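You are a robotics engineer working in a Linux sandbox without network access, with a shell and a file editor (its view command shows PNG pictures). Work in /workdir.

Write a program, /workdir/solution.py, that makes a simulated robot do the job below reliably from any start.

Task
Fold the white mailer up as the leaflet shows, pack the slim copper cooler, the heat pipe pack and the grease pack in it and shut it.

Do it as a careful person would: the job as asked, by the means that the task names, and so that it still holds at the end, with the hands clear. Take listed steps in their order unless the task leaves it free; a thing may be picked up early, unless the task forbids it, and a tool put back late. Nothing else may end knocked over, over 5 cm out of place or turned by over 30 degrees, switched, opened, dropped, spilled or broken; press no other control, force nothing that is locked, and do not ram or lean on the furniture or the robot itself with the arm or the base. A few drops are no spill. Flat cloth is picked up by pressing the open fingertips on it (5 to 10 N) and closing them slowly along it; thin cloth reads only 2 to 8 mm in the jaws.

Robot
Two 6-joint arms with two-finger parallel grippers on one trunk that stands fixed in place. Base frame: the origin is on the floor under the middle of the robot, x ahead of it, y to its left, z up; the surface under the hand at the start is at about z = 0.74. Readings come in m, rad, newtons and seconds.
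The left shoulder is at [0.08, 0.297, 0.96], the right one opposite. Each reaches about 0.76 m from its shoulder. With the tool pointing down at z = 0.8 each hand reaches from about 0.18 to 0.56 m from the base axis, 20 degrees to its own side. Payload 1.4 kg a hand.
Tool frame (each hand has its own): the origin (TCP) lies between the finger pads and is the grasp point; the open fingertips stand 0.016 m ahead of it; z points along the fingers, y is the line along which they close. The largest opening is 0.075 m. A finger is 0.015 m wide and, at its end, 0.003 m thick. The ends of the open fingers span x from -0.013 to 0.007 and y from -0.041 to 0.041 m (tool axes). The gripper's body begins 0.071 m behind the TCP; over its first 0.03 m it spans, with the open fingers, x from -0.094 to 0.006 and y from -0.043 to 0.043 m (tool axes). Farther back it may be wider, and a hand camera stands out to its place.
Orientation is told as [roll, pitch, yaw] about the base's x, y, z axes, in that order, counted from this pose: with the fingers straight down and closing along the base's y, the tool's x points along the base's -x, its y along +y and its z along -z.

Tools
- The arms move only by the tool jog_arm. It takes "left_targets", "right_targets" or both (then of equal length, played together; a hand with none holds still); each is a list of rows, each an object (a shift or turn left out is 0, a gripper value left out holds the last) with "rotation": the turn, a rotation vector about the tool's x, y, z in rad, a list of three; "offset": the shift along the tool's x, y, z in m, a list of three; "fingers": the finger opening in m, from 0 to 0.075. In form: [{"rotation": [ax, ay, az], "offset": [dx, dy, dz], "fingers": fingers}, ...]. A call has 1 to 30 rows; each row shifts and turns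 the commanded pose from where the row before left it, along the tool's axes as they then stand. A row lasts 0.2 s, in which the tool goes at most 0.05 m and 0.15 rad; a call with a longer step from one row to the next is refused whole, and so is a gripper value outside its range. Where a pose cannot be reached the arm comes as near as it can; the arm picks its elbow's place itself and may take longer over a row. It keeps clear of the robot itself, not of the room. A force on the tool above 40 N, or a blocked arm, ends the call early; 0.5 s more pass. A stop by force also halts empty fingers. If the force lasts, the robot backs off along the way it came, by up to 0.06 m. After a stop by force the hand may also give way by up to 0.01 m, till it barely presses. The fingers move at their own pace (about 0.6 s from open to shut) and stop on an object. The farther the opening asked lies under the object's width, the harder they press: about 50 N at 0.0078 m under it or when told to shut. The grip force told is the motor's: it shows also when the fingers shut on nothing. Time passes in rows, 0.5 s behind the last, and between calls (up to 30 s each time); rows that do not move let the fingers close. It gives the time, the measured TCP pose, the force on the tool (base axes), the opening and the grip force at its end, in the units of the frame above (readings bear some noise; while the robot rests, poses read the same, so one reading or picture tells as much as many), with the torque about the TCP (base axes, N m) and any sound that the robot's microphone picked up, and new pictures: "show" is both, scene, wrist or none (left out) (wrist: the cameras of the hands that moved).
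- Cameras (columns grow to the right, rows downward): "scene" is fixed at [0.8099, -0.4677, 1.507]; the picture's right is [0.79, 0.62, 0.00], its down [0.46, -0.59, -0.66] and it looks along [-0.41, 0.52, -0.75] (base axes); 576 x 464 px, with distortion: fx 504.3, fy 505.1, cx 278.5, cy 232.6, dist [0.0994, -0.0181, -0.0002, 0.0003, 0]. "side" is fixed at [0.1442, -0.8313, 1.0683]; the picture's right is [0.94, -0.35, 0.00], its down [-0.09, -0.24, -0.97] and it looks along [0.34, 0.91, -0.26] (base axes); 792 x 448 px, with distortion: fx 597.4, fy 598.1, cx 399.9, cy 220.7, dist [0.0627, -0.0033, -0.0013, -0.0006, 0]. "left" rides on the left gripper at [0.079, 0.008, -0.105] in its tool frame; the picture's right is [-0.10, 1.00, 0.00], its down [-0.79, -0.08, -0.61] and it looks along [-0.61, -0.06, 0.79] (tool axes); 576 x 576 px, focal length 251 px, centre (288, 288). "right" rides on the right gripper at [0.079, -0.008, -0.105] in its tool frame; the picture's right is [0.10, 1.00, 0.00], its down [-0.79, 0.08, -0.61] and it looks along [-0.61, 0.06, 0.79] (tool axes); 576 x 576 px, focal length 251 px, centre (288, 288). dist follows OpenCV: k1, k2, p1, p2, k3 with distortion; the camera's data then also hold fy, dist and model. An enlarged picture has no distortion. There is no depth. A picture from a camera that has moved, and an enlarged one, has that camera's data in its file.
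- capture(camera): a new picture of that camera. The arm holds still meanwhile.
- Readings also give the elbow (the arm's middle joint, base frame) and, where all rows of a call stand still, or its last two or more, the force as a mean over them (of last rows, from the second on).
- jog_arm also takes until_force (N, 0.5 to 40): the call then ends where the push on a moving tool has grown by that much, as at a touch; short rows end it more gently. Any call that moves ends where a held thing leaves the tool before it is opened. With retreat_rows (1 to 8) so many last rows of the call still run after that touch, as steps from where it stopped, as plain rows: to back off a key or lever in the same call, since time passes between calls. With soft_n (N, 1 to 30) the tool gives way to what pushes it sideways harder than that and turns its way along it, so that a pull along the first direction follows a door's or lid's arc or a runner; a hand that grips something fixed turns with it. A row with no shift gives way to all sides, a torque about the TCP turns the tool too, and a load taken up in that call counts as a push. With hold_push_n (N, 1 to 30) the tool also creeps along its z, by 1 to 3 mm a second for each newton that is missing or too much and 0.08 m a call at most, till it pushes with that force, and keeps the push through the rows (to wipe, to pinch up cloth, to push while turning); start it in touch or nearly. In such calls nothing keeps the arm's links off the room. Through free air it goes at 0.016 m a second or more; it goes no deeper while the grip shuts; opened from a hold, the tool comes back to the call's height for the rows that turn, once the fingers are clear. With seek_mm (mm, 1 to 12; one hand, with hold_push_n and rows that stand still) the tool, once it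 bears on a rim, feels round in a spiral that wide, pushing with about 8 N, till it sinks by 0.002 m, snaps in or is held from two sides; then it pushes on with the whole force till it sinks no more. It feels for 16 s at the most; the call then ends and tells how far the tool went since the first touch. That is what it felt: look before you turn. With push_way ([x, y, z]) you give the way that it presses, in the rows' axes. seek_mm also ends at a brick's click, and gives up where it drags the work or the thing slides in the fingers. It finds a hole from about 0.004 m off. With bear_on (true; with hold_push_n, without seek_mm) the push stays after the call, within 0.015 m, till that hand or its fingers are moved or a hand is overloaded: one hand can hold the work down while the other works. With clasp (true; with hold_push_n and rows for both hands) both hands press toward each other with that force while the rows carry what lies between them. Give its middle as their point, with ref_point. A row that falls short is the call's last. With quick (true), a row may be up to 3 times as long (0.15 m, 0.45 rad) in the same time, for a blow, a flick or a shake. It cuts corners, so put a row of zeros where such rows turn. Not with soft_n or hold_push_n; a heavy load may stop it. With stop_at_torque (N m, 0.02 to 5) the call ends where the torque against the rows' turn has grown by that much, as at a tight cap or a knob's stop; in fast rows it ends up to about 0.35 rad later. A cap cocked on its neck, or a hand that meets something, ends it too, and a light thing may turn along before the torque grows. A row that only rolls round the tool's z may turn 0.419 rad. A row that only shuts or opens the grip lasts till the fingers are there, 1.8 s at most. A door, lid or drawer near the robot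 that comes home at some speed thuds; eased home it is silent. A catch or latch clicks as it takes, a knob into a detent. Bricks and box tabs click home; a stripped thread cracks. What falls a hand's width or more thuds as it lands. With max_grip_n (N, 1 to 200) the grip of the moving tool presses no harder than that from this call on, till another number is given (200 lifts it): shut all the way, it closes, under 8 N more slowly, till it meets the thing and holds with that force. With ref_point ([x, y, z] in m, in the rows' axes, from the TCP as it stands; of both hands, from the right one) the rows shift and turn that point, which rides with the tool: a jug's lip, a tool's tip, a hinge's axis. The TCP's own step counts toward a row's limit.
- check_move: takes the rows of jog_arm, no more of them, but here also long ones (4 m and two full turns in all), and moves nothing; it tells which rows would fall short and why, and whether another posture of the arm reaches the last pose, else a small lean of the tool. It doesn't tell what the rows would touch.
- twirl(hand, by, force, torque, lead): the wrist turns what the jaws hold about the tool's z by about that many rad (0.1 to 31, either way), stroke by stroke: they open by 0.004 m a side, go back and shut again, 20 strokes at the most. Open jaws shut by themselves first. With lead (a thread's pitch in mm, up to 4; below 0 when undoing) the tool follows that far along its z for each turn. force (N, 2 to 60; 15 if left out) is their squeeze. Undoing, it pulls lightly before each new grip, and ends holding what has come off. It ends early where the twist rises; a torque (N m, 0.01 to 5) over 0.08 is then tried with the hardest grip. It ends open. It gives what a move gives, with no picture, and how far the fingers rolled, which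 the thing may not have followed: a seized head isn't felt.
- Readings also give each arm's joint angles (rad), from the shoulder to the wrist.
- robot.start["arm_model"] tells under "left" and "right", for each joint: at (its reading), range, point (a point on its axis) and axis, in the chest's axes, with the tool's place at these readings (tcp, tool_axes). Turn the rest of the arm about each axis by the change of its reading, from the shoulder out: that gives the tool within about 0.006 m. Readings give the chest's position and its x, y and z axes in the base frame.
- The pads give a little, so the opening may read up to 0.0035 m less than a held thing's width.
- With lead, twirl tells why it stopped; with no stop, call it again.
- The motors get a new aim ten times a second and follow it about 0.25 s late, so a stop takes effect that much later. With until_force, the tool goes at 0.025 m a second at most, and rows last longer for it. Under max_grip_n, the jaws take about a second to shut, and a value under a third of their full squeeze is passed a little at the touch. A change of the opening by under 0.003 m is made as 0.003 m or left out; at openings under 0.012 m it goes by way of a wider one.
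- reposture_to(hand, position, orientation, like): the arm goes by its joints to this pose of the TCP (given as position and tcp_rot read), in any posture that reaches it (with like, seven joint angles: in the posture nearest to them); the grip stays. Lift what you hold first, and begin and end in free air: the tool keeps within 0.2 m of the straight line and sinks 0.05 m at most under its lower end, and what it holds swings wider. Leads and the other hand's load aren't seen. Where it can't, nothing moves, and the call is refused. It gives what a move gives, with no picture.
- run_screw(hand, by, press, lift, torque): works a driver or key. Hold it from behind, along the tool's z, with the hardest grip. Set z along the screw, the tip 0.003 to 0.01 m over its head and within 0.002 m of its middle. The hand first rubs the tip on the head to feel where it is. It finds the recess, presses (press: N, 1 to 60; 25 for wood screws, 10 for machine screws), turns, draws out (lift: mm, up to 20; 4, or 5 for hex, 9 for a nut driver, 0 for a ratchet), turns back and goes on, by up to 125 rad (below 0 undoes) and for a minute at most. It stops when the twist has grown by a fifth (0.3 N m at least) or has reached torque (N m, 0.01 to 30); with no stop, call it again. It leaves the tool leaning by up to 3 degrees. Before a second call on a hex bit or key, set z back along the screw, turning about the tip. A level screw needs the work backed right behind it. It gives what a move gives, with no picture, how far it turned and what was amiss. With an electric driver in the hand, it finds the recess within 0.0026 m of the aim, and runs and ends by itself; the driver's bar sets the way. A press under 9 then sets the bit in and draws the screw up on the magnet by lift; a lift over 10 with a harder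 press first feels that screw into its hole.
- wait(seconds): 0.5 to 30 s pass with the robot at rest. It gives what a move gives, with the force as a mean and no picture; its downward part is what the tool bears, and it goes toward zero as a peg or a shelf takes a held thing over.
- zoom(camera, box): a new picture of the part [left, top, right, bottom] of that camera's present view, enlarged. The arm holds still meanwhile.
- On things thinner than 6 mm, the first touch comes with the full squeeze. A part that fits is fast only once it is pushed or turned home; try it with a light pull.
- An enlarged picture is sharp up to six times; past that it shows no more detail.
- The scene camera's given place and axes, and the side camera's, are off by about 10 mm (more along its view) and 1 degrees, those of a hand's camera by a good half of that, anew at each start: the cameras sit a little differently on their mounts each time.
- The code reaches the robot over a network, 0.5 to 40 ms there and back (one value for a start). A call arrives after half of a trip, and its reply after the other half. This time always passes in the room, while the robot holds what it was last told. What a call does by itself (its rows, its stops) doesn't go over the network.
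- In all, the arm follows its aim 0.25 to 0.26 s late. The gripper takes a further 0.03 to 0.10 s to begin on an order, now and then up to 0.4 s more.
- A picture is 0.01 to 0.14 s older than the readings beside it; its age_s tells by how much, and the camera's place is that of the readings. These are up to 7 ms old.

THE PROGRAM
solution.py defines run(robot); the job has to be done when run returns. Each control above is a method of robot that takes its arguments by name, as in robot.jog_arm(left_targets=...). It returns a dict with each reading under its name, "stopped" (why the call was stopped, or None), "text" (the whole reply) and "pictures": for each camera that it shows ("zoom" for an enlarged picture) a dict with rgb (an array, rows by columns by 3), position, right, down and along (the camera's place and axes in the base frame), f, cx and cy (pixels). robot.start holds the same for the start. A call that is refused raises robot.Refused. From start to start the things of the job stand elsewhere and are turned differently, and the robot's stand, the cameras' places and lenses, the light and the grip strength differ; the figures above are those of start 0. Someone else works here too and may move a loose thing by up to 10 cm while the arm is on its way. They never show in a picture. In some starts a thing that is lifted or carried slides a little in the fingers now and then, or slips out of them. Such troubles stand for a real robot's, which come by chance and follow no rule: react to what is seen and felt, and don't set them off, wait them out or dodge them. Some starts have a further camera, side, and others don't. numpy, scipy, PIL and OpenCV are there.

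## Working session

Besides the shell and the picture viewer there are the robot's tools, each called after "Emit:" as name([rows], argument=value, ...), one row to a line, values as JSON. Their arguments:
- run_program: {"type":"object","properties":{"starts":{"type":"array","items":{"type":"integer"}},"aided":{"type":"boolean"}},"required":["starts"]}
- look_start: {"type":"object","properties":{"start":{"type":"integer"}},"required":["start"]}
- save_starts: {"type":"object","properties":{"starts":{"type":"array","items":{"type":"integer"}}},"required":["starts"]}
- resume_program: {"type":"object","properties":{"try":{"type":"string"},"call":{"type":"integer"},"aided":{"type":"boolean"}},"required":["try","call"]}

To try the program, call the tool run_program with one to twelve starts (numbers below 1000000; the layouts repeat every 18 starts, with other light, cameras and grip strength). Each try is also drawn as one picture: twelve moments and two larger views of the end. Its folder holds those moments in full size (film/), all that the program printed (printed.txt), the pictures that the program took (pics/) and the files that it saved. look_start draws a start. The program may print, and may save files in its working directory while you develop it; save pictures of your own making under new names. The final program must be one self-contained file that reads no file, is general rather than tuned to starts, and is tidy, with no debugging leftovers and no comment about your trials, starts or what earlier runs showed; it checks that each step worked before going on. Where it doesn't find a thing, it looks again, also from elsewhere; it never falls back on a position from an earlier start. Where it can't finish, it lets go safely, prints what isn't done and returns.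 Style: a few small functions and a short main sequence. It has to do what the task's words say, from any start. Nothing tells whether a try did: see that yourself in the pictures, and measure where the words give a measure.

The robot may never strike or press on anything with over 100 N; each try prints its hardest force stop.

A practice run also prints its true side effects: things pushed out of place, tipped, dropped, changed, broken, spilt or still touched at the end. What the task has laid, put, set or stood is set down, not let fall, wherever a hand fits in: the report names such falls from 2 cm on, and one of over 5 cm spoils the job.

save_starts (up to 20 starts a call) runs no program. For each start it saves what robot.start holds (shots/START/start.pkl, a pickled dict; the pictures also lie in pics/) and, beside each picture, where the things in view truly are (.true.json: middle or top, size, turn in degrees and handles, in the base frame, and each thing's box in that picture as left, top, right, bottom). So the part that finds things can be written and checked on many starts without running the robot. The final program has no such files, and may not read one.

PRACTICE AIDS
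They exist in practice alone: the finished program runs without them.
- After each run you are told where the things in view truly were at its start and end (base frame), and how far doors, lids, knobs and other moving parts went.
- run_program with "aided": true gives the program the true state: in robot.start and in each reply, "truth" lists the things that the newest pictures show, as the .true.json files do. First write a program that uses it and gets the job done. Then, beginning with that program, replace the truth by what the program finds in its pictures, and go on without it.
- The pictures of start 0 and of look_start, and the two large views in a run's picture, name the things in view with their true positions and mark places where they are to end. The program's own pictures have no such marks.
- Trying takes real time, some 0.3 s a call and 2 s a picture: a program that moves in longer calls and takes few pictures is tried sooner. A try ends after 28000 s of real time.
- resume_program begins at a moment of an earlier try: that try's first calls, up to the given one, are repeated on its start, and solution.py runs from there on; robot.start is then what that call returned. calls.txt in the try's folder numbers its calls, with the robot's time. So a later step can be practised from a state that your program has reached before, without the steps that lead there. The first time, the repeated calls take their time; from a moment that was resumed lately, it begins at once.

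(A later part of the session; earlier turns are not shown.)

Emit:
run_program(starts=[1011,1017,1018,1019,1020,1021,1022,1023,1024,1025], aided=true)

```text
start 1011: the program ran to its end; ended at 1144 s after 1071 calls; force stops 0; side effects: none; picture: runs/125_start1011/film.png
truly, at the start (base frame, m): white mailer middle [0.456, -0.01, 0.741], turned -116.0 degrees; slim copper cooler middle [0.63, 0.434, 0.748], turned 148.0 degrees; white mailer inside top [0.46, -0.012, 0.743], turned -116.0 degrees; heat pipe pack middle [0.641, -0.262, 0.748], turned -97.0 degrees; grease pack middle [0.441, 0.235, 0.748], turned -49.0 degrees; white mailer right inner wall middle [0.368, -0.192, 0.741], turned to 0.0 degrees (shut 90.0, open 0.0); white mailer right wall top middle [0.384, -0.158, 0.741], turned to 0.0 degrees (shut 90.0, open 0.0); white mailer right back ear middle [0.486, -0.153, 0.741], turned to 0.0 degrees (shut 90.0, open 0.0); white mailer right outer wall middle [0.401, -0.125, 0.741], turned to -0.0 degrees (shut 90.0, open 0.0); white mailer right lid wing middle [0.571, -0.185, 0.741], turned to 0.0 degrees (shut 90.0, open 0.0)
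truly, at the end (base frame, m): white mailer middle [0.398, 0.001, 0.741], turned -93.0 degrees; slim copper cooler middle [0.63, 0.434, 0.748], turned 148.0 degrees; white mailer inside top [0.402, 0.001, 0.743], turned -93.0 degrees; heat pipe pack middle [0.641, -0.262, 0.748], turned -97.0 degrees; grease pack middle [0.429, 0.399, 0.748], turned 1.0 degrees; white mailer left lid wing middle [0.433, 0.081, 0.864], turned to 92.9 degrees (shut 90.0, open 0.0); white mailer right lid wing middle [0.425, -0.081, 0.864], turned to 93.1 degrees (shut 90.0, open 0.0); white mailer left wall top middle [0.402, 0.092, 0.809], turned to 93.8 degrees (shut 90.0, open 0.0); white mailer right wall top middle [0.393, -0.089, 0.809], turned to 92.9 degrees (shut 90.0, open 0.0); white mailer tuck flap middle [0.46, -0.002, 0.949], turned to -13.1 degrees (shut 90.0, open 0.0); white mailer left front ear middle [0.371, 0.093, 0.774], turned to 89.5 degrees (shut 90.0, open 0.0); white mailer right front ear middle [0.362, -0.087, 0.774], turned to 89.5 degrees (shut 90.0, open 0.0); white mailer lid middle [0.454, -0.001, 0.864], turned to 1.0 degrees (shut 90.0, open 0.0); white mailer left outer wall middle [0.402, 0.095, 0.776], turned to 89.6 degrees (shut 90.0, open 0.0); white mailer left inner wall middle [0.402, 0.088, 0.776], turned to 85.6 degrees (shut 90.0, open 0.0); white mailer right outer wall middle [0.393, -0.092, 0.776], turned to 89.6 degrees (shut 90.0, open 0.0)
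truly, parts that move: white mailer right inner wall turns from 90 (shut) to 0 (open) degrees: 0 at the start, 0 to 110.2 on the way, 86.5 at the end; white mailer right wall top turns from 90 (shut) to 0 (open) degrees: 0 at the start, -0.1 to 98.8 on the way, 92.9 at the end; white mailer right back ear turns from 90 (shut) to 0 (open) degrees: 0 at the start, 0 to 160.1 on the way, 89.6 at the end; white mailer right outer wall turns from 90 (shut) to 0 (open) degrees: -0 at the start, -0.1 to 90.4 on the way, 89.6 at the end; white mailer right lid wing turns from 90 (shut) to 0 (open) degrees: 0 at the start, -1.1 to 155.7 on the way, 93.1 at the end; white mailer right front ear turns from 90 (shut) to 0 (open) degrees: -0 at the start, -70.4 to 150.7 on the way, 89.5 at the end; white mailer front wall turns from 90 (shut) to 0 (open) degrees: 0 at the start, 0 to 158.8 on the way, 90.5 at the end; white mailer left front ear turns from 90 (shut) to 0 (open) degrees: -0 at the start, -70.4 to 149.8 on the way, 89.5 at the end

start 1017: the program ran to its end; ended at 1256 s after 1238 calls; force stops 0; side effects: none; picture: runs/125_start1017/film.png
truly, at the start (base frame, m): white mailer middle [0.435, 0.132, 0.741], turned 150.0 degrees; slim copper cooler middle [0.475, 0.448, 0.748], turned -98.0 degrees; white mailer inside top [0.433, 0.128, 0.743], turned 150.0 degrees; heat pipe pack middle [0.307, -0.225, 0.748], turned 76.0 degrees; grease pack middle [0.294, 0.363, 0.748], turned 178.0 degrees; white mailer right inner wall middle [0.261, 0.233, 0.741], turned to 0.0 degrees (shut 90.0, open 0.0); white mailer right wall top middle [0.293, 0.215, 0.741], turned to 0.0 degrees (shut 90.0, open 0.0); white mailer right outer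 wall middle [0.325, 0.196, 0.741], turned to -0.0 degrees (shut 90.0, open 0.0); white mailer right front ear middle [0.381, 0.267, 0.741], turned to -0.0 degrees (shut 90.0, open 0.0); white mailer right back ear middle [0.291, 0.113, 0.741], turned to 0.0 degrees (shut 90.0, open 0.0); white mailer front wall middle [0.481, 0.21, 0.741], turned to 0.0 degrees (shut 90.0, open 0.0); white mailer back wall middle [0.39, 0.054, 0.741], turned to -0.0 degrees (shut 90.0, open 0.0); white mailer right lid wing middle [0.252, 0.031, 0.741], turned to 0.0 degrees (shut 90.0, open 0.0); white mailer tuck flap middle [0.302, -0.097, 0.741], turned to -0.0 degrees (shut 90.0, open 0.0); white mailer lid middle [0.345, -0.023, 0.741], turned to -0.0 degrees (shut 90.0, open 0.0); white mailer left lid wing middle [0.438, -0.077, 0.741], turned to 0.0 degrees (shut 90.0, open 0.0)
truly, at the end (base frame, m): white mailer middle [0.359, 0.001, 0.741], turned -91.0 degrees; slim copper cooler middle [0.353, 0.002, 0.751], turned 86.0 degrees; white mailer inside top [0.363, 0.001, 0.743], turned -91.0 degrees; heat pipe pack middle [0.351, -0.001, 0.767], turned 90.0 degrees; grease pack middle [0.346, 0.001, 0.783], turned 89.0 degrees; white mailer right wall top middle [0.358, -0.089, 0.809], turned to 93.4 degrees (shut 90.0, open 0.0); white mailer left wall top middle [0.36, 0.092, 0.809], turned to 93.2 degrees (shut 90.0, open 0.0); white mailer left front ear middle [0.328, 0.092, 0.774], turned to 89.5 degrees (shut 90.0, open 0.0); white mailer right lid wing middle [0.36, -0.079, 0.782], turned to 93.1 degrees (shut 90.0, open 0.0); white mailer left lid wing middle [0.362, 0.082, 0.782], turned to 92.9 degrees (shut 90.0, open 0.0); white mailer right front ear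 middle [0.326, -0.088, 0.774], turned to 89.5 degrees (shut 90.0, open 0.0); white mailer left outer wall middle [0.36, 0.095, 0.776], turned to 89.6 degrees (shut 90.0, open 0.0); white mailer right outer wall middle [0.358, -0.092, 0.776], turned to 89.6 degrees (shut 90.0, open 0.0); white mailer left inner wall middle [0.36, 0.088, 0.776], turned to 86.1 degrees (shut 90.0, open 0.0); white mailer right inner wall middle [0.358, -0.085, 0.776], turned to 86.0 degrees (shut 90.0, open 0.0); white mailer lid middle [0.359, 0.001, 0.807], turned to 91.5 degrees (shut 90.0, open 0.0)
truly, parts that move: white mailer right inner wall turns from 90 (shut) to 0 (open) degrees: 0 at the start, 0 to 109.6 on the way, 86 at the end; white mailer right wall top turns from 90 (shut) to 0 (open) degrees: 0 at the start, -0.2 to 98.2 on the way, 93.4 at the end; white mailer right outer wall turns from 90 (shut) to 0 (open) degrees: -0 at the start, -0.1 to 90.4 on the way, 89.6 at the end; white mailer right front ear turns from 90 (shut) to 0 (open) degrees: -0 at the start, -49.5 to 150.2 on the way, 89.5 at the end; white mailer right back ear turns from 90 (shut) to 0 (open) degrees: 0 at the start, 0 to 155.5 on the way, 89.5 at the end; white mailer front wall turns from 90 (shut) to 0 (open) degrees: 0 at the start, 0 to 152.6 on the way, 89.4 at the end; white mailer back wall turns from 90 (shut) to 0 (open) degrees: -0 at the start, -0.2 to 91.1 on the way, 90.9 at the end; white mailer right lid wing turns from 90 (shut) to 0 (open) degrees: 0 at the start, -1.1 to 155.9 on the way, 93.1 at the end

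start 1018: the program ran to its end; ended at 1216 s after 1137 calls; force stops 0; side effects: none; picture: runs/125_start1018/film.png
truly, at the start (base frame, m): white mailer middle [0.441, 0.051, 0.741], turned -139.0 degrees; slim copper cooler middle [0.525, 0.319, 0.748], turned 169.0 degrees; white mailer inside top [0.443, 0.048, 0.743], turned -139.0 degrees; heat pipe pack middle [0.5, -0.34, 0.748], turned -53.0 degrees; grease pack middle [0.369, 0.236, 0.748], turned 60.0 degrees; white mailer right wall top middle [0.317, -0.058, 0.741], turned to -0.0 degrees (shut 90.0, open 0.0); white mailer right inner wall middle [0.289, -0.082, 0.741], turned to 0.0 degrees (shut 90.0, open 0.0); white mailer right outer wall middle [0.345, -0.033, 0.741], turned to -0.0 degrees (shut 90.0, open 0.0); white mailer right back ear middle [0.413, -0.092, 0.741], turned to 0.0 degrees (shut 90.0, open 0.0); white mailer right front ear middle [0.295, 0.042, 0.741], turned to -0.0 degrees (shut 90.0, open 0.0); white mailer right lid wing middle [0.479, -0.155, 0.741], turned to 0.0 degrees (shut 90.0, open 0.0); white mailer back wall middle [0.5, -0.017, 0.741], turned to -0.0 degrees (shut 90.0, open 0.0); white mailer front wall middle [0.381, 0.119, 0.741], turned to 0.0 degrees (shut 90.0, open 0.0); white mailer lid middle [0.559, -0.084, 0.741], turned to -0.0 degrees (shut 90.0, open 0.0); white mailer left front ear middle [0.468, 0.194, 0.741], turned to -0.0 degrees (shut 90.0, open 0.0); white mailer left back ear middle [0.586, 0.06, 0.741], turned to 0.0 degrees (shut 90.0, open 0.0)
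truly, at the end (base frame, m): white mailer middle [0.371, 0.002, 0.741], turned -97.0 degrees; slim copper cooler middle [0.525, 0.319, 0.748], turned 169.0 degrees; white mailer inside top [0.375, 0.002, 0.743], turned -97.0 degrees; heat pipe pack middle [0.5, -0.34, 0.748], turned -53.0 degrees; grease pack middle [0.424, 0.436, 0.748], turned -180.0 degrees; white mailer left lid wing middle [0.411, 0.086, 0.863], turned to 75.9 degrees (shut 90.0, open 0.0); white mailer left wall top middle [0.383, 0.092, 0.809], turned to 93.8 degrees (shut 90.0, open 0.0); white mailer right lid wing middle [0.389, -0.081, 0.863], turned to 92.7 degrees (shut 90.0, open 0.0); white mailer left front ear middle [0.351, 0.096, 0.774], turned to 89.5 degrees (shut 90.0, open 0.0); white mailer left outer wall middle [0.383, 0.095, 0.776], turned to 89.6 degrees (shut 90.0, open 0.0); white mailer left inner wall middle [0.382, 0.088, 0.776], turned to 85.6 degrees (shut 90.0, open 0.0); white mailer tuck flap middle [0.439, -0.006, 0.944], turned to -38.7 degrees (shut 90.0, open 0.0); white mailer lid middle [0.424, -0.004, 0.864], turned to 2.9 degrees (shut 90.0, open 0.0); white mailer left back ear middle [0.413, 0.088, 0.774], turned to 89.5 degrees (shut 90.0, open 0.0); white mailer right wall top middle [0.36, -0.087, 0.809], turned to 93.0 degrees (shut 90.0, open 0.0); white mailer front wall middle [0.315, 0.01, 0.775], turned to 89.5 degrees (shut 90.0, open 0.0)
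truly, parts that move: white mailer right wall top turns from 90 (shut) to 0 (open) degrees: -0 at the start, -0.1 to 99.7 on the way, 93 at the end; white mailer right inner wall turns from 90 (shut) to 0 (open) degrees: 0 at the start, 0 to 110.8 on the way, 86.4 at the end; white mailer right outer wall turns from 90 (shut) to 0 (open) degrees: -0 at the start, -0.1 to 90.4 on the way, 89.6 at the end; white mailer right back ear turns from 90 (shut) to 0 (open) degrees: 0 at the start, 0 to 158.8 on the way, 89.5 at the end; white mailer right front ear turns from 90 (shut) to 0 (open) degrees: -0 at the start, -45.5 to 149.5 on the way, 89.5 at the end; white mailer right lid wing turns from 90 (shut) to 0 (open) degrees: 0 at the start, -0.3 to 155 on the way, 92.7 at the end; white mailer back wall turns from 90 (shut) to 0 (open) degrees: -0 at the start, -0.1 to 91.1 on the way, 90.2 at the end; white mailer front wall turns from 90 (shut) to 0 (open) degrees: 0 at the start, 0 to 151.6 on the way, 89.5 at the end

start 1019: the program ran to its end; ended at 1277 s after 1239 calls; force stops 0; side effects: none; picture: runs/125_start1019/film.png
truly, at the start (base frame, m): white mailer middle [0.394, 0.074, 0.741], turned 95.0 degrees; slim copper cooler middle [0.273, 0.38, 0.748], turned -28.0 degrees; white mailer inside top [0.39, 0.074, 0.743], turned 95.0 degrees; heat pipe pack middle [0.391, -0.262, 0.748], turned 59.0 degrees; grease pack middle [0.455, 0.414, 0.748], turned 38.0 degrees; white mailer right wall top middle [0.38, 0.238, 0.741], turned to 0.0 degrees (shut 90.0, open 0.0); white mailer right back ear middle [0.295, 0.181, 0.741], turned to 0.0 degrees (shut 90.0, open 0.0); white mailer right inner wall middle [0.377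, 0.275, 0.741], turned to 0.0 degrees (shut 90.0, open 0.0); white mailer right outer wall middle [0.383, 0.201, 0.741], turned to -0.0 degrees (shut 90.0, open 0.0); white mailer right lid wing middle [0.206, 0.166, 0.741], turned to 0.0 degrees (shut 90.0, open 0.0); white mailer left lid wing middle [0.224, -0.048, 0.741], turned to 0.0 degrees (shut 90.0, open 0.0); white mailer left back ear middle [0.315, -0.048, 0.741], turned to 0.0 degrees (shut 90.0, open 0.0); white mailer right front ear middle [0.473, 0.196, 0.741], turned to -0.0 degrees (shut 90.0, open 0.0); white mailer back wall middle [0.303, 0.066, 0.741], turned to -0.0 degrees (shut 90.0, open 0.0); white mailer lid middle [0.215, 0.059, 0.741], turned to -0.0 degrees (shut 90.0, open 0.0); white mailer left outer wall middle [0.405, -0.053, 0.741], turned to -0.0 degrees (shut 90.0, open 0.0)
truly, at the end (base frame, m): white mailer middle [0.356, -0.003, 0.741], turned -91.0 degrees; slim copper cooler middle [0.352, -0.005, 0.751], turned -92.0 degrees; white mailer inside top [0.36, -0.003, 0.743], turned -91.0 degrees; heat pipe pack middle [0.345, -0.001, 0.767], turned 90.0 degrees; grease pack middle [0.341, -0.001, 0.783], turned -91.0 degrees; white mailer right wall top middle [0.355, -0.093, 0.809], turned to 93.1 degrees (shut 90.0, open 0.0); white mailer left wall top middle [0.357, 0.087, 0.809], turned to 93.1 degrees (shut 90.0, open 0.0); white mailer right lid wing middle [0.356, -0.083, 0.782], turned to 93.9 degrees (shut 90.0, open 0.0); white mailer right front ear middle [0.323, -0.093, 0.774], turned to 89.5 degrees (shut 90.0, open 0.0); white mailer left lid wing middle [0.358, 0.077, 0.782], turned to 94.2 degrees (shut 90.0, open 0.0); white mailer left front ear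 middle [0.325, 0.088, 0.774], turned to 89.5 degrees (shut 90.0, open 0.0); white mailer right outer wall middle [0.355, -0.096, 0.776], turned to 89.6 degrees (shut 90.0, open 0.0); white mailer right inner wall middle [0.355, -0.089, 0.776], turned to 86.3 degrees (shut 90.0, open 0.0); white mailer left outer wall middle [0.357, 0.091, 0.776], turned to 89.6 degrees (shut 90.0, open 0.0); white mailer left inner wall middle [0.357, 0.083, 0.776], turned to 86.3 degrees (shut 90.0, open 0.0); white mailer lid middle [0.356, -0.003, 0.807], turned to 91.5 degrees (shut 90.0, open 0.0)
truly, parts that move: white mailer right wall top turns from 90 (shut) to 0 (open) degrees: 0 at the start, -0.2 to 99 on the way, 93.1 at the end; white mailer right back ear turns from 90 (shut) to 0 (open) degrees: 0 at the start, 0 to 157 on the way, 89.5 at the end; white mailer right inner wall turns from 90 (shut) to 0 (open) degrees: 0 at the start, 0 to 109.8 on the way, 86.3 at the end; white mailer right outer wall turns from 90 (shut) to 0 (open) degrees: -0 at the start, -0 to 90.4 on the way, 89.6 at the end; white mailer right lid wing turns from 90 (shut) to 0 (open) degrees: 0 at the start, 0 to 157 on the way, 93.9 at the end; white mailer left lid wing turns from 90 (shut) to 0 (open) degrees: 0 at the start, -0.1 to 157.4 on the way, 94.2 at the end; white mailer left back ear turns from 90 (shut) to 0 (open) degrees: 0 at the start, 0 to 156.9 on the way, 89.5 at the end; white mailer right front ear turns from 90 (shut) to 0 (open) degrees: -0 at the start, -68.5 to 150.3 on the way, 89.5 at the end

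start 1020: the program ran to its end; ended at 1169 s after 1153 calls; force stops 0; side effects: none; picture: runs/125_start1020/film.png
truly, at the start (base frame, m): white mailer middle [0.473, -0.092, 0.741], turned 5.0 degrees; slim copper cooler middle [0.35, 0.232, 0.748], turned 120.0 degrees; white mailer inside top [0.473, -0.088, 0.743], turned 5.0 degrees; heat pipe pack middle [0.487, -0.336, 0.748], turned 19.0 degrees; grease pack middle [0.586, 0.291, 0.748], turned -166.0 degrees; white mailer left wall top middle [0.309, -0.106, 0.741], turned to -0.0 degrees (shut 90.0, open 0.0); white mailer left inner wall middle [0.272, -0.109, 0.741], turned to -0.0 degrees (shut 90.0, open 0.0); white mailer left outer wall middle [0.346, -0.103, 0.741], turned to -0.0 degrees (shut 90.0, open 0.0); white mailer left front ear middle [0.366, -0.19, 0.741], turned to -0.0 degrees (shut 90.0, open 0.0); white mailer left back ear middle [0.351, -0.013, 0.741], turned to 0.0 degrees (shut 90.0, open 0.0); white mailer left lid wing middle [0.352, 0.078, 0.741], turned to 0.0 degrees (shut 90.0, open 0.0); white mailer front wall middle [0.48, -0.182, 0.741], turned to 0.0 degrees (shut 90.0, open 0.0); white mailer back wall middle [0.466, -0.002, 0.741], turned to -0.0 degrees (shut 90.0, open 0.0); white mailer lid middle [0.459, 0.087, 0.741], turned to -0.0 degrees (shut 90.0, open 0.0); white mailer tuck flap middle [0.452, 0.172, 0.741], turned to -0.0 degrees (shut 90.0, open 0.0); white mailer right front ear middle [0.595, -0.172, 0.741], turned to -0.0 degrees (shut 90.0, open 0.0)
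truly, at the end (base frame, m): white mailer middle [0.344, 0.004, 0.741], turned -95.0 degrees; slim copper cooler middle [0.341, 0.008, 0.751], turned 84.0 degrees; white mailer inside top [0.348, 0.004, 0.743], turned -95.0 degrees; heat pipe pack middle [0.337, 0.005, 0.767], turned 85.0 degrees; grease pack middle [0.334, 0.017, 0.783], turned 85.0 degrees; white mailer right wall top middle [0.336, -0.086, 0.809], turned to 93.0 degrees (shut 90.0, open 0.0); white mailer left wall top middle [0.353, 0.094, 0.809], turned to 93.2 degrees (shut 90.0, open 0.0); white mailer right lid wing middle [0.339, -0.077, 0.782], turned to 91.2 degrees (shut 90.0, open 0.0); white mailer left lid wing middle [0.353, 0.084, 0.782], turned to 93.7 degrees (shut 90.0, open 0.0); white mailer right outer wall middle [0.336, -0.089, 0.776], turned to 89.6 degrees (shut 90.0, open 0.0); white mailer left front ear middle [0.321, 0.097, 0.774], turned to 89.5 degrees (shut 90.0, open 0.0); white mailer right front ear middle [0.305, -0.083, 0.774], turned to 89.5 degrees (shut 90.0, open 0.0); white mailer right inner wall middle [0.337, -0.082, 0.776], turned to 86.4 degrees (shut 90.0, open 0.0); white mailer left outer wall middle [0.353, 0.097, 0.776], turned to 89.6 degrees (shut 90.0, open 0.0); white mailer left inner wall middle [0.352, 0.09, 0.776], turned to 86.1 degrees (shut 90.0, open 0.0); white mailer right back ear middle [0.367, -0.088, 0.774], turned to 89.5 degrees (shut 90.0, open 0.0)
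truly, parts that move: white mailer left wall top turns from 90 (shut) to 0 (open) degrees: -0 at the start, -0.1 to 99 on the way, 93.2 at the end; white mailer left inner wall turns from 90 (shut) to 0 (open) degrees: -0 at the start, -0 to 111 on the way, 86.1 at the end; white mailer left outer wall turns from 90 (shut) to 0 (open) degrees: -0 at the start, -0.1 to 90.4 on the way, 89.6 at the end; white mailer left front ear turns from 90 (shut) to 0 (open) degrees: -0 at the start, -69 to 149.4 on the way, 89.5 at the end; white mailer left back ear turns from 90 (shut) to 0 (open) degrees: 0 at the start, 0 to 155.7 on the way, 89.5 at the end; white mailer left lid wing turns from 90 (shut) to 0 (open) degrees: 0 at the start, -1.5 to 156.7 on the way, 93.7 at the end; white mailer front wall turns from 90 (shut) to 0 (open) degrees: 0 at the start, 0 to 158.4 on the way, 89.4 at the end; white mailer back wall turns from 90 (shut) to 0 (open) degrees: -0 at the start, -0 to 91.1 on the way, 90.9 at the end

start 1021: the program ran to its end; ended at 1147 s after 1126 calls; force stops 0; side effects: none; picture: runs/125_start1021/film.png
truly, at the start (base frame, m): white mailer middle [0.37, -0.059, 0.741], turned -86.0 degrees; slim copper cooler middle [0.502, 0.341, 0.748], turned -69.0 degrees; white mailer inside top [0.374, -0.059, 0.743], turned -86.0 degrees; heat pipe pack middle [0.608, -0.358, 0.748], turned -146.0 degrees; grease pack middle [0.648, 0.148, 0.748], turned -78.0 degrees; white mailer right outer wall middle [0.378, -0.186, 0.741], turned to -0.0 degrees (shut 90.0, open 0.0); white mailer right wall top middle [0.381, -0.224, 0.741], turned to 0.0 degrees (shut 90.0, open 0.0); white mailer right front ear middle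 [0.289, -0.18, 0.741], turned to -0.0 degrees (shut 90.0, open 0.0); white mailer right inner wall middle [0.383, -0.26, 0.741], turned to 0.0 degrees (shut 90.0, open 0.0); white mailer right back ear middle [0.467, -0.168, 0.741], turned to 0.0 degrees (shut 90.0, open 0.0); white mailer front wall middle [0.28, -0.065, 0.741], turned to -0.0 degrees (shut 90.0, open 0.0); white mailer back wall middle [0.461, -0.053, 0.741], turned to -0.0 degrees (shut 90.0, open 0.0); white mailer right lid wing middle [0.556, -0.155, 0.741], turned to 0.0 degrees (shut 90.0, open 0.0); white mailer lid middle [0.549, -0.048, 0.741], turned to -0.0 degrees (shut 90.0, open 0.0); white mailer left front ear middle [0.274, 0.05, 0.741], turned to -0.0 degrees (shut 90.0, open 0.0); white mailer left outer wall middle [0.362, 0.068, 0.741], turned to -0.0 degrees (shut 90.0, open 0.0)
truly, at the end (base frame, m): white mailer middle [0.368, -0.002, 0.741], turned -90.0 degrees; slim copper cooler middle [0.365, 0.0, 0.751], turned 90.0 degrees; white mailer inside top [0.372, -0.002, 0.743], turned -90.0 degrees; heat pipe pack middle [0.358, -0.007, 0.767], turned -89.0 degrees; grease pack middle [0.356, -0.004, 0.783], turned -90.0 degrees; white mailer left wall top middle [0.368, 0.088, 0.809], turned to 93.1 degrees (shut 90.0, open 0.0); white mailer right wall top middle [0.369, -0.092, 0.809], turned to 93.3 degrees (shut 90.0, open 0.0); white mailer left front ear middle [0.336, 0.088, 0.774], turned to 89.5 degrees (shut 90.0, open 0.0); white mailer left lid wing middle [0.369, 0.078, 0.782], turned to 94.1 degrees (shut 90.0, open 0.0); white mailer right front ear middle [0.337, -0.092, 0.774], turned to 89.5 degrees (shut 90.0, open 0.0); white mailer right lid wing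 middle [0.37, -0.083, 0.782], turned to 93.2 degrees (shut 90.0, open 0.0); white mailer left outer wall middle [0.368, 0.091, 0.776], turned to 89.6 degrees (shut 90.0, open 0.0); white mailer left inner wall middle [0.368, 0.084, 0.776], turned to 86.2 degrees (shut 90.0, open 0.0); white mailer right outer wall middle [0.369, -0.096, 0.776], turned to 89.6 degrees (shut 90.0, open 0.0); white mailer right inner wall middle [0.369, -0.088, 0.776], turned to 86.1 degrees (shut 90.0, open 0.0); white mailer lid middle [0.369, -0.002, 0.807], turned to 91.5 degrees (shut 90.0, open 0.0)
truly, parts that move: white mailer right outer wall turns from 90 (shut) to 0 (open) degrees: -0 at the start, -0.1 to 90.4 on the way, 89.6 at the end; white mailer right wall top turns from 90 (shut) to 0 (open) degrees: 0 at the start, 0 to 98.9 on the way, 93.3 at the end; white mailer right front ear turns from 90 (shut) to 0 (open) degrees: -0 at the start, -68.1 to 149.2 on the way, 89.5 at the end; white mailer right inner wall turns from 90 (shut) to 0 (open) degrees: 0 at the start, -0.1 to 111.3 on the way, 86.1 at the end; white mailer right back ear turns from 90 (shut) to 0 (open) degrees: 0 at the start, 0 to 158.1 on the way, 89.5 at the end; white mailer front wall turns from 90 (shut) to 0 (open) degrees: -0 at the start, -0 to 158.1 on the way, 89.4 at the end; white mailer back wall turns from 90 (shut) to 0 (open) degrees: -0 at the start, -0.1 to 91.1 on the way, 90.9 at the end; white mailer right lid wing turns from 90 (shut) to 0 (open) degrees: 0 at the start, -1.5 to 155.7 on the way, 93.2 at the end

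start 1022: the program ran to its end; ended at 1123 s after 1119 calls; force stops 1, the hardest at 40 N; side effects: none; picture: runs/125_start1022/film.png
truly, at the start (base frame, m): white mailer middle [0.329, 0.082, 0.741], turned -99.0 degrees; slim copper cooler middle [0.627, 0.226, 0.748], turned 80.0 degrees; white mailer inside top [0.333, 0.082, 0.743], turned -99.0 degrees; heat pipe pack middle [0.615, -0.246, 0.748], turned 95.0 degrees; grease pack middle [0.481, 0.334, 0.748], turned -166.0 degrees; white mailer left outer wall middle [0.349, 0.208, 0.741], turned to -0.0 degrees (shut 90.0, open 0.0); white mailer left wall top middle [0.355, 0.245, 0.741], turned to 0.0 degrees (shut 90.0, open 0.0); white mailer left inner wall middle [0.36, 0.282, 0.741], turned to 0.0 degrees (shut 90.0, open 0.0); white mailer left front ear middle [0.259, 0.21, 0.741], turned to -0.0 degrees (shut 90.0, open 0.0); white mailer right outer wall middle [0.309, -0.044, 0.741], turned to -0.0 degrees (shut 90.0, open 0.0); white mailer right wall top middle [0.304, -0.08, 0.741], turned to 0.0 degrees (shut 90.0, open 0.0); white mailer left back ear middle [0.435, 0.182, 0.741], turned to 0.0 degrees (shut 90.0, open 0.0); white mailer right front ear middle [0.223, -0.017, 0.741], turned to -0.0 degrees (shut 90.0, open 0.0); white mailer right inner wall middle [0.298, -0.117, 0.741], turned to 0.0 degrees (shut 90.0, open 0.0); white mailer front wall middle [0.24, 0.096, 0.741], turned to 0.0 degrees (shut 90.0, open 0.0); white mailer right back ear middle [0.399, -0.045, 0.741], turned to 0.0 degrees (shut 90.0, open 0.0)
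truly, at the end (base frame, m): white mailer middle [0.526, 0.055, 0.756], turned -15.0 degrees; slim copper cooler middle [0.628, 0.228, 0.748], turned 79.0 degrees; white mailer inside top [0.527, 0.059, 0.756], turned -15.0 degrees; heat pipe pack middle [0.615, -0.246, 0.748], turned 95.0 degrees; grease pack middle [0.481, 0.334, 0.748], turned -166.0 degrees; white mailer left inner wall middle [0.332, 0.109, 0.763], turned to 9.8 degrees (shut 90.0, open 0.0); white mailer left back ear middle [0.461, 0.158, 0.772], turned to 90.4 degrees (shut 90.0, open 0.0); white mailer left wall top middle [0.367, 0.098, 0.757], turned to 0.0 degrees (shut 90.0, open 0.0); white mailer left lid wing middle [0.469, 0.252, 0.761], turned to 0.0 degrees (shut 90.0, open 0.0); white mailer left outer wall middle [0.403, 0.088, 0.757], turned to 0.4 degrees (shut 90.0, open 0.0); white mailer left front ear middle [0.432, 0.058, 0.794], turned to 85.6 degrees (shut 90.0, open 0.0); white mailer back wall middle [0.549, 0.14, 0.747], turned to 24.3 degrees (shut 90.0, open 0.0); white mailer lid middle [0.572, 0.224, 0.761], turned to -0.4 degrees (shut 90.0, open 0.0); white mailer front wall middle [0.514, 0.011, 0.803], turned to 92.4 degrees (shut 90.0, open 0.0); white mailer tuck flap middle [0.594, 0.306, 0.775], turned to 0.1 degrees (shut 90.0, open 0.0); white mailer right back ear middle [0.634, 0.111, 0.772], turned to 89.9 degrees (shut 90.0, open 0.0)
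truly, parts that move: white mailer left outer wall turns from 90 (shut) to 0 (open) degrees: -0 at the start, -0.7 to 0.7 on the way, 0.4 at the end; white mailer left wall top turns from 90 (shut) to 0 (open) degrees: 0 at the start, 0 to 4.2 on the way, 0 at the end; white mailer left inner wall turns from 90 (shut) to 0 (open) degrees: 0 at the start, 0 to 28 on the way, 9.8 at the end; white mailer left front ear turns from 90 (shut) to 0 (open) degrees: -0 at the start, -68.5 to 150 on the way, 85.6 at the end; white mailer right outer wall turns from 90 (shut) to 0 (open) degrees: -0 at the start, -0 to 90.4 on the way, 48.5 at the end; white mailer right wall top turns from 90 (shut) to 0 (open) degrees: 0 at the start, 0 to 60.4 on the way, 33.7 at the end; white mailer left back ear turns from 90 (shut) to 0 (open) degrees: 0 at the start, 0 to 157 on the way, 90.4 at the end; white mailer right front ear turns from 90 (shut) to 0 (open) degrees: -0 at the start, -68.5 to 149.2 on the way, 88.2 at the end

start 1023: the program ran to its end; ended at 1153 s after 1145 calls; force stops 0; side effects: none; picture: runs/125_start1023/film.png
truly, at the start (base frame, m): white mailer middle [0.406, -0.028, 0.741], turned -108.0 degrees; slim copper cooler middle [0.375, 0.226, 0.748], turned -90.0 degrees; white mailer inside top [0.41, -0.029, 0.743], turned -108.0 degrees; heat pipe pack middle [0.506, -0.347, 0.748], turned -95.0 degrees; grease pack middle [0.544, 0.212, 0.748], turned -64.0 degrees; white mailer right front ear middle [0.286, -0.11, 0.741], turned to -0.0 degrees (shut 90.0, open 0.0); white mailer right outer wall middle [0.367, -0.149, 0.741], turned to -0.0 degrees (shut 90.0, open 0.0); white mailer right wall top middle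 [0.355, -0.185, 0.741], turned to 0.0 degrees (shut 90.0, open 0.0); white mailer right inner wall middle [0.344, -0.22, 0.741], turned to 0.0 degrees (shut 90.0, open 0.0); white mailer front wall middle [0.321, 0.0, 0.741], turned to 0.0 degrees (shut 90.0, open 0.0); white mailer right back ear middle [0.456, -0.165, 0.741], turned to 0.0 degrees (shut 90.0, open 0.0); white mailer back wall middle [0.493, -0.056, 0.741], turned to -0.0 degrees (shut 90.0, open 0.0); white mailer left front ear middle [0.357, 0.109, 0.741], turned to -0.0 degrees (shut 90.0, open 0.0); white mailer right lid wing middle [0.544, -0.186, 0.741], turned to 0.0 degrees (shut 90.0, open 0.0); white mailer left outer wall middle [0.446, 0.093, 0.741], turned to -0.0 degrees (shut 90.0, open 0.0); white mailer lid middle [0.577, -0.084, 0.741], turned to -0.0 degrees (shut 90.0, open 0.0)
truly, at the end (base frame, m): white mailer middle [0.374, -0.003, 0.741], turned -92.0 degrees; slim copper cooler middle [0.369, 0.0, 0.751], turned 87.0 degrees; white mailer inside top [0.378, -0.003, 0.743], turned -92.0 degrees; heat pipe pack middle [0.362, -0.005, 0.767], turned -91.0 degrees; grease pack middle [0.365, -0.002, 0.783], turned -92.0 degrees; white mailer right wall top middle [0.37, -0.093, 0.809], turned to 93.1 degrees (shut 90.0, open 0.0); white mailer left wall top middle [0.378, 0.087, 0.809], turned to 93.2 degrees (shut 90.0, open 0.0); white mailer right lid wing middle [0.372, -0.084, 0.782], turned to 93.0 degrees (shut 90.0, open 0.0); white mailer right front ear middle [0.338, -0.092, 0.774], turned to 89.5 degrees (shut 90.0, open 0.0); white mailer right outer wall middle [0.37, -0.096, 0.776], turned to 89.6 degrees (shut 90.0, open 0.0); white mailer left front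 ear middle [0.346, 0.088, 0.774], turned to 89.5 degrees (shut 90.0, open 0.0); white mailer left lid wing middle [0.379, 0.077, 0.782], turned to 94.8 degrees (shut 90.0, open 0.0); white mailer right inner wall middle [0.37, -0.089, 0.776], turned to 86.3 degrees (shut 90.0, open 0.0); white mailer left outer wall middle [0.378, 0.091, 0.776], turned to 89.6 degrees (shut 90.0, open 0.0); white mailer left inner wall middle [0.378, 0.083, 0.776], turned to 86.2 degrees (shut 90.0, open 0.0); white mailer right back ear middle [0.401, -0.094, 0.774], turned to 89.5 degrees (shut 90.0, open 0.0)
truly, parts that move: white mailer right front ear turns from 90 (shut) to 0 (open) degrees: -0 at the start, -53.3 to 151 on the way, 89.5 at the end; white mailer right outer wall turns from 90 (shut) to 0 (open) degrees: -0 at the start, -0.1 to 90.4 on the way, 89.6 at the end; white mailer right wall top turns from 90 (shut) to 0 (open) degrees: 0 at the start, -0.3 to 99.3 on the way, 93.1 at the end; white mailer right inner wall turns from 90 (shut) to 0 (open) degrees: 0 at the start, 0 to 109.9 on the way, 86.3 at the end; white mailer front wall turns from 90 (shut) to 0 (open) degrees: 0 at the start, 0 to 153.6 on the way, 89.4 at the end; white mailer right back ear turns from 90 (shut) to 0 (open) degrees: 0 at the start, 0 to 157.3 on the way, 89.5 at the end; white mailer back wall turns from 90 (shut) to 0 (open) degrees: -0 at the start, -0 to 91.1 on the way, 90.9 at the end; white mailer left front ear turns from 90 (shut) to 0 (open) degrees: -0 at the start, -53.3 to 150.5 on the way, 89.5 at the end

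start 1024: the program ran to its end; ended at 1333 s after 1341 calls; force stops 0; side effects: parcel sink was dropped, not set down; slim copper cooler was let fall 6 cm into its place; picture: runs/125_start1024/film.png
truly, at the start (base frame, m): white mailer middle [0.364, 0.011, 0.741], turned -128.0 degrees; slim copper cooler middle [0.664, 0.292, 0.748], turned -171.0 degrees; white mailer inside top [0.367, 0.008, 0.743], turned -128.0 degrees; heat pipe pack middle [0.586, -0.291, 0.748], turned -27.0 degrees; grease pack middle [0.48, 0.293, 0.748], turned -176.0 degrees; white mailer left front ear middle [0.364, 0.156, 0.741], turned to -0.0 degrees (shut 90.0, open 0.0); white mailer left wall top middle [0.465, 0.141, 0.741], turned to 0.0 degrees (shut 90.0, open 0.0); white mailer left outer wall middle [0.442, 0.112, 0.741], turned to -0.0 degrees (shut 90.0, open 0.0); white mailer right outer wall middle [0.286, -0.09, 0.741], turned to -0.0 degrees (shut 90.0, open 0.0); white mailer right wall top middle [0.263, -0.119, 0.741], turned to 0.0 degrees (shut 90.0, open 0.0); white mailer front wall middle [0.292, 0.066, 0.741], turned to 0.0 degrees (shut 90.0, open 0.0); white mailer left inner wall middle [0.487, 0.17, 0.741], turned to 0.0 degrees (shut 90.0, open 0.0); white mailer right inner wall middle [0.24, -0.149, 0.741], turned to 0.0 degrees (shut 90.0, open 0.0); white mailer right front ear middle [0.223, -0.026, 0.741], turned to -0.0 degrees (shut 90.0, open 0.0); white mailer right back ear middle [0.364, -0.135, 0.741], turned to 0.0 degrees (shut 90.0, open 0.0); white mailer back wall middle [0.435, -0.045, 0.741], turned to -0.0 degrees (shut 90.0, open 0.0)
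truly, at the end (base frame, m): white mailer middle [0.373, -0.004, 0.741], turned -95.0 degrees; slim copper cooler middle [0.559, 0.312, 0.748], turned 127.0 degrees; white mailer inside top [0.377, -0.004, 0.743], turned -95.0 degrees; heat pipe pack middle [0.362, -0.013, 0.751], turned 87.0 degrees; grease pack middle [0.364, -0.001, 0.767], turned 86.0 degrees; white mailer right wall top middle [0.365, -0.094, 0.809], turned to 93.1 degrees (shut 90.0, open 0.0); white mailer left wall top middle [0.382, 0.086, 0.809], turned to 93.8 degrees (shut 90.0, open 0.0); white mailer right lid wing middle [0.368, -0.084, 0.782], turned to 93.7 degrees (shut 90.0, open 0.0); white mailer right front ear middle [0.334, -0.091, 0.774], turned to 89.5 degrees (shut 90.0, open 0.0); white mailer right outer wall middle [0.365, -0.097, 0.776], turned to 89.6 degrees (shut 90.0, open 0.0); white mailer right inner wall middle [0.366, -0.09, 0.776], turned to 86.3 degrees (shut 90.0, open 0.0); white mailer left front ear middle [0.35, 0.089, 0.774], turned to 89.5 degrees (shut 90.0, open 0.0); white mailer left lid wing middle [0.382, 0.076, 0.782], turned to 94.2 degrees (shut 90.0, open 0.0); white mailer left outer wall middle [0.382, 0.089, 0.776], turned to 89.6 degrees (shut 90.0, open 0.0); white mailer left inner wall middle [0.381, 0.082, 0.776], turned to 85.6 degrees (shut 90.0, open 0.0); white mailer lid middle [0.374, -0.004, 0.807], turned to 91.5 degrees (shut 90.0, open 0.0)
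truly, parts that move: white mailer left front ear turns from 90 (shut) to 0 (open) degrees: -0 at the start, -63.9 to 148.6 on the way, 89.5 at the end; white mailer left wall top turns from 90 (shut) to 0 (open) degrees: 0 at the start, -0.3 to 99.4 on the way, 93.8 at the end; white mailer left outer wall turns from 90 (shut) to 0 (open) degrees: -0 at the start, -0.1 to 90.4 on the way, 89.6 at the end; white mailer right outer wall turns from 90 (shut) to 0 (open) degrees: -0 at the start, -0.1 to 90.4 on the way, 89.6 at the end; white mailer right wall top turns from 90 (shut) to 0 (open) degrees: 0 at the start, -0.1 to 99.1 on the way, 93.1 at the end; white mailer front wall turns from 90 (shut) to 0 (open) degrees: 0 at the start, 0 to 156.8 on the way, 89.4 at the end; white mailer left inner wall turns from 90 (shut) to 0 (open) degrees: 0 at the start, 0 to 109.8 on the way, 85.6 at the end; white mailer right inner wall turns from 90 (shut) to 0 (open) degrees: 0 at the start, 0 to 110.6 on the way, 86.3 at the end

start 1025: the program ran to its end; ended at 1615 s after 1670 calls; force stops 0; side effects: none; picture: runs/125_start1025/film.png
truly, at the start (base frame, m): white mailer middle [0.329, -0.156, 0.741], turned -36.0 degrees; slim copper cooler middle [0.306, 0.162, 0.748], turned -31.0 degrees; white mailer inside top [0.331, -0.153, 0.743], turned -36.0 degrees; heat pipe pack middle [0.315, -0.38, 0.748], turned 13.0 degrees; grease pack middle [0.549, 0.224, 0.748], turned 176.0 degrees; white mailer front wall middle [0.276, -0.229, 0.741], turned to 0.0 degrees (shut 90.0, open 0.0); white mailer left back ear middle [0.287, -0.016, 0.741], turned to 0.0 degrees (shut 90.0, open 0.0); white mailer right front ear middle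 [0.37, -0.296, 0.741], turned to -0.0 degrees (shut 90.0, open 0.0); white mailer left lid wing middle [0.346, 0.052, 0.741], turned to 0.0 degrees (shut 90.0, open 0.0); white mailer right outer wall middle [0.432, -0.23, 0.741], turned to -0.0 degrees (shut 90.0, open 0.0); white mailer left wall top middle [0.195, -0.06, 0.741], turned to -0.0 degrees (shut 90.0, open 0.0); white mailer left outer wall middle [0.225, -0.082, 0.741], turned to -0.0 degrees (shut 90.0, open 0.0); white mailer left inner wall middle [0.165, -0.038, 0.741], turned to -0.0 degrees (shut 90.0, open 0.0); white mailer right wall top middle [0.463, -0.252, 0.741], turned to 0.0 degrees (shut 90.0, open 0.0); white mailer left front ear middle [0.183, -0.161, 0.741], turned to -0.0 degrees (shut 90.0, open 0.0); white mailer back wall middle [0.382, -0.082, 0.741], turned to -0.0 degrees (shut 90.0, open 0.0)
truly, at the end (base frame, m): white mailer middle [0.379, 0.001, 0.758], turned -86.0 degrees; slim copper cooler middle [0.436, 0.401, 0.748], turned 0.0 degrees; white mailer inside top [0.383, 0.001, 0.758], turned -86.0 degrees; heat pipe pack middle [0.315, -0.38, 0.748], turned 13.0 degrees; grease pack middle [0.549, 0.224, 0.748], turned 176.0 degrees; white mailer right inner wall middle [0.406, -0.163, 0.811], turned to 71.8 degrees (shut 90.0, open 0.0); white mailer left inner wall middle [0.369, 0.201, 0.772], turned to 11.9 degrees (shut 90.0, open 0.0); white mailer right wall top middle [0.396, -0.16, 0.778], turned to 1.4 degrees (shut 90.0, open 0.0); white mailer left wall top middle [0.369, 0.165, 0.763], turned to 0.4 degrees (shut 90.0, open 0.0); white mailer left front ear middle [0.353, 0.09, 0.797], turned to 87.3 degrees (shut 90.0, open 0.0); white mailer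 right front ear middle [0.366, -0.091, 0.797], turned to 87.0 degrees (shut 90.0, open 0.0); white mailer right outer wall middle [0.39, -0.125, 0.768], turned to 16.6 degrees (shut 90.0, open 0.0); white mailer left outer wall middle [0.371, 0.128, 0.76], turned to 3.9 degrees (shut 90.0, open 0.0); white mailer left back ear middle [0.459, 0.096, 0.767], turned to 90.1 degrees (shut 90.0, open 0.0); white mailer right back ear middle [0.473, -0.099, 0.761], turned to 50.2 degrees (shut 90.0, open 0.0); white mailer front wall middle [0.336, -0.002, 0.807], turned to 91.9 degrees (shut 90.0, open 0.0)
truly, parts that move: white mailer front wall turns from 90 (shut) to 0 (open) degrees: 0 at the start, 0 to 158.4 on the way, 91.9 at the end; white mailer left back ear turns from 90 (shut) to 0 (open) degrees: 0 at the start, 0 to 158.8 on the way, 90.1 at the end; white mailer right front ear turns from 90 (shut) to 0 (open) degrees: -0 at the start, -69.2 to 151.1 on the way, 87 at the end; white mailer left lid wing turns from 90 (shut) to 0 (open) degrees: 0 at the start, 0 to 0.9 on the way, 0.8 at the end; white mailer right outer wall turns from 90 (shut) to 0 (open) degrees: -0 at the start, -1 to 90.5 on the way, 16.6 at the end; white mailer left wall top turns from 90 (shut) to 0 (open) degrees: -0 at the start, -0.2 to 1.1 on the way, 0.4 at the end; white mailer left outer wall turns from 90 (shut) to 0 (open) degrees: -0 at the start, -0.1 to 18.7 on the way, 3.9 at the end; white mailer left inner wall turns from 90 (shut) to 0 (open) degrees: -0 at the start, -0 to 30 on the way, 11.9 at the end
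```

```bash
cd /workdir/dev; python su.py 125_start1017 125_start1019 125_start1020 125_start1021 125_start1023 | cut -c1-170; for s in 1011 1018; do echo == $s; sed -n '/MARK 10 /,$p' ../runs/125_start$s/out.txt | cut -c1-190 | head -24; done
```

```text
125_start1017 t 1256 cmin 52 tint 5098 2024 1041 {'Fl': '56', 'w+': '93', 'w-': '93', 'L': '-39'}
  strokes 7 finds 7 t 260 at [ 0.8 366.7 -0.2] err [ 1.8 4.7 -0.2] c=102 edge 180.0
  STOP stopped in row 5 (right hand): the held thing left the tool <fold_side:1497 work_at:1193 attempt:1115 action:1490 roll:1470> [-0.8, 0.8, 2.6] [-0.4, 0.3, 0.5]
    find slim c v1 s=0.53 [-389.5 423.5 74.] err [-25.5 3.5 80.]
    find slim c v1 s=0.71 [-362. 428. -3.] err [2. 8. 3.]
    find slim c v1 s=0.63 [-362.5 426.5 174.5] err [1.5 6.5 0.5]
    n25 t=1074 inspect at [0.2 368.7 1.9] err [3.2 5.7 -0.1] c=104
  n30  off [('L', '92', '84')]
  DONE
  last n30 t=1256 inspect at [2.7 364.7 -0.9] err [3.7 5.7 0.1] L=92/84 c=143
125_start1019 t 1277 cmin 56 tint 5686 1753 1066 {'Fl': '57', 'w+': '94', 'w-': '94', 'L': '-40'}
  strokes 8 finds 7 t 285 at [ 0. 348.1 -1.4] err [-4. 3.1 0.6] c=100 edge 176.0
  DONE
  last n29 t=1277 inspect at [1. 359.5 -0.7] err [-2. 3.5 0.3] L=92/85 c=143
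125_start1020 t 1169 cmin 79 tint 5036 1927 1115 {'Fl': '56', 'w+': '91', 'w-': '94', 'L': '-40'}
  strokes 6 finds 7 t 232 at [ 0.3 365. 0.3] err [-2.7 8. 0.3] c=109 edge 280.0
  n28  off [('L', '92', '84')]
  DONE
  last n28 t=1169 inspect at [-7.3 352.5 -4.8] err [-3.3 8.5 0.2] L=92/84 c=146
125_start1021 t 1146 cmin 70 tint 6311 1855 1234 {'Fl': '57', 'w+': '93', 'w-': '94', 'L': '-40'}
  strokes 1 finds 8 t 164 at [ 8.3 367.2 0.1] err [-1.7 -1.8 0.1] c=115 edge 268.0
  n28  off [('L', '92', '84')]
  DONE
  last n28 t=1146 inspect at [2.1 366.5 0.3] err [0.1 -1.5 0.3] L=92/84 c=165
125_start1023 t 1153 cmin 74 tint 5092 1934 1099 {'Fl': '54', 'w+': '93', 'w-': '95', 'L': '-37'}
  strokes 4 finds 8 t 214 at [ 0.6 366.2 -0.8] err [ -1.4 -10.8 0.2] c=132 edge 212.0
  DONE
  last n29 t=1153 inspect at [2. 363.4 -2.4] err [-1. -10.6 -0.4] L=92/85 c=160
== 1011
--- MARK 10 call 749 t 734 F 24 cpu 68 (fold the left side)
 n19 t=803 inspect at [ -0.7 400.3  -3.3] err [ 0.3  2.3 -0.3] Fl=-11/-13 w+=93/93 c=85
--- MARK 11 call 795 t 803 F 21 cpu 71 (fold the right wing)
 n20 t=868 inspect at [ -0.8 399.7  -2.6] err [1.2 1.7 0.4] i+=86/91 t+=94/91 w-=93/91 c=89
--- MARK 12 call 839 t 868 F 19 cpu 74 (fold the left wing)
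   TROUBLE ('a pose is out of reach',) <fold_flap:1585 work_at:1193 attempt:1115 action:1575 arc:459 reached:357>
 n21 t=901 inspect at [ -1.2 399.7  -2.9] err [0.8 1.7 0.1]  c=86
   TROUBLE ('a pose is out of reach',) <fold_flap:1585 work_at:1193 attempt:1115 action:1575 arc:459 reached:357>
 n22 t=935 inspect at [ -1.  400.1  -2.9] err [1.  2.1 0.1]  c=90
   TROUBLE ('a pose is out of reach',) <fold_flap:1585 work_at:1193 attempt:1115 action:1575 arc:459 reached:357>
 n23 t=970 inspect at [ -0.9 399.8  -2.8] err [1.1 1.8 0.2]  c=93
   TROUBLE ('a pose is out of reach',) <fold_flap:1585 work_at:1193 attempt:1115 action:1575 arc:459 reached:357>
 n24 t=1005 inspect at [ -0.8 399.7  -2.7] err [1.2 1.7 0.3]  c=93
   TROUBLE ('a pose is out of reach',) <fold_flap:1585 work_at:1193 attempt:1115 action:1575 arc:459 reached:357>
 n25 t=1040 inspect at [ -0.8 399.8  -2.8] err [0.2 1.8 0.2]  c=95
   TROUBLE ('a pose is out of reach',) <fold_flap:1585 work_at:1193 attempt:1115 action:1575 arc:459 reached:357>
 n26 t=1074 inspect at [ -0.8 400.2  -3.1] err [ 0.2  2.2 -0.1]  c=96
   TROUBLE ('a pose is out of reach',) <fold_flap:1585 work_at:1193 attempt:1115 action:1575 arc:459 reached:357>
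 n27 t=1109 inspect at [ -1.  400.3  -2.7] err [-0.   2.3  0.3]  c=97
   TROUBLE ('a pose is out of reach',) <fold_flap:1585 work_at:1193 attempt:1115 action:1575 arc:459 reached:357>
 n28 t=1144 inspect at [ -0.8 400.   -2.9] err [0.2 2.  0.1]  c=96
   TROUBLE ('the card would not stay folded',) <fold_flap:1585 work_at:1201>
FAILED fold the flap Trouble('the card would not stay folded') ['fold_flap:1585', 'work_at:1201']
== 1018
--- MARK 10 call 793 t 774 F 24 cpu 75 (fold the left side)
 n20 t=840 inspect at [ -2.2 369.   -4. ] err [-1.2  2.   0. ] Fl=-13/-13 t+=81/90 w+=93/90 c=116
--- MARK 11 call 837 t 840 F 19 cpu 79 (fold the right wing)
 n21 t=903 inspect at [ -3.4 367.3  -3. ] err [-1.4  2.3  0. ] i+=86/90 t+=93/90 w-=76/79 c=98
--- MARK 12 call 881 t 903 F 20 cpu 83 (fold the left wing)
   TROUBLE ('the jaws missed the card',) <fold_flap:1585 work_at:1193 attempt:1115 action:1577 pinch:1353>
 n22 t=952 inspect at [ -3.1 370.1  -4.7] err [-2.1  2.1  0.3] Fl=-39/-38 L=6/8 c=101
   TROUBLE ('a pose is out of reach',) <fold_flap:1585 work_at:1193 attempt:1115 action:1575 arc:459 reached:357>
 n23 t=989 inspect at [ -3.5 370.3  -5.3] err [-1.5  2.3 -0.3]  c=104
   TROUBLE ('a pose is out of reach',) <fold_flap:1585 work_at:1193 attempt:1115 action:1575 arc:459 reached:357>
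 n24 t=1027 inspect at [ -3.1 371.1  -6. ] err [-1.1  2.1 -0. ] L=3/6 c=107
   TROUBLE ('a pose is out of reach',) <fold_flap:1585 work_at:1193 attempt:1115 action:1575 arc:459 reached:357>
 n25 t=1065 inspect at [ -3.3 371.7  -6.1] err [-1.3  2.7 -0.1]  c=107
   TROUBLE ('a pose is out of reach',) <fold_flap:1585 work_at:1193 attempt:1115 action:1575 arc:459 reached:357>
 n26 t=1102 inspect at [ -3.5 372.2  -6.6] err [-1.5  2.2 -0.6]  c=108
   TROUBLE ('a pose is out of reach',) <fold_flap:1585 work_at:1193 attempt:1115 action:1575 arc:459 reached:357>
 n27 t=1141 inspect at [ -3.7 373.3  -6.9] err [-1.7  2.3  0.1]  c=114
   TROUBLE ('a pose is out of reach',) <fold_flap:1585 work_at:1193 attempt:1115 action:1575 arc:459 reached:357>
 n28 t=1178 inspect at [ -3.7 372.7  -7. ] err [-1.7  1.7  0. ]  c=110
   TROUBLE ('a pose is out of reach',) <fold_flap:1585 work_at:1193 attempt:1115 action:1575 arc:459 reached:357>
 n29 t=1216 inspect at [ -3.9 373.5  -7.3] err [-1.9  2.5 -0.3]  c=109
   TROUBLE ('the card would not stay folded',) <fold_flap:1585 work_at:1201>
FAILED fold the flap Trouble('the card would not stay folded') ['fold_flap:1585', 'work_at:1201']
```

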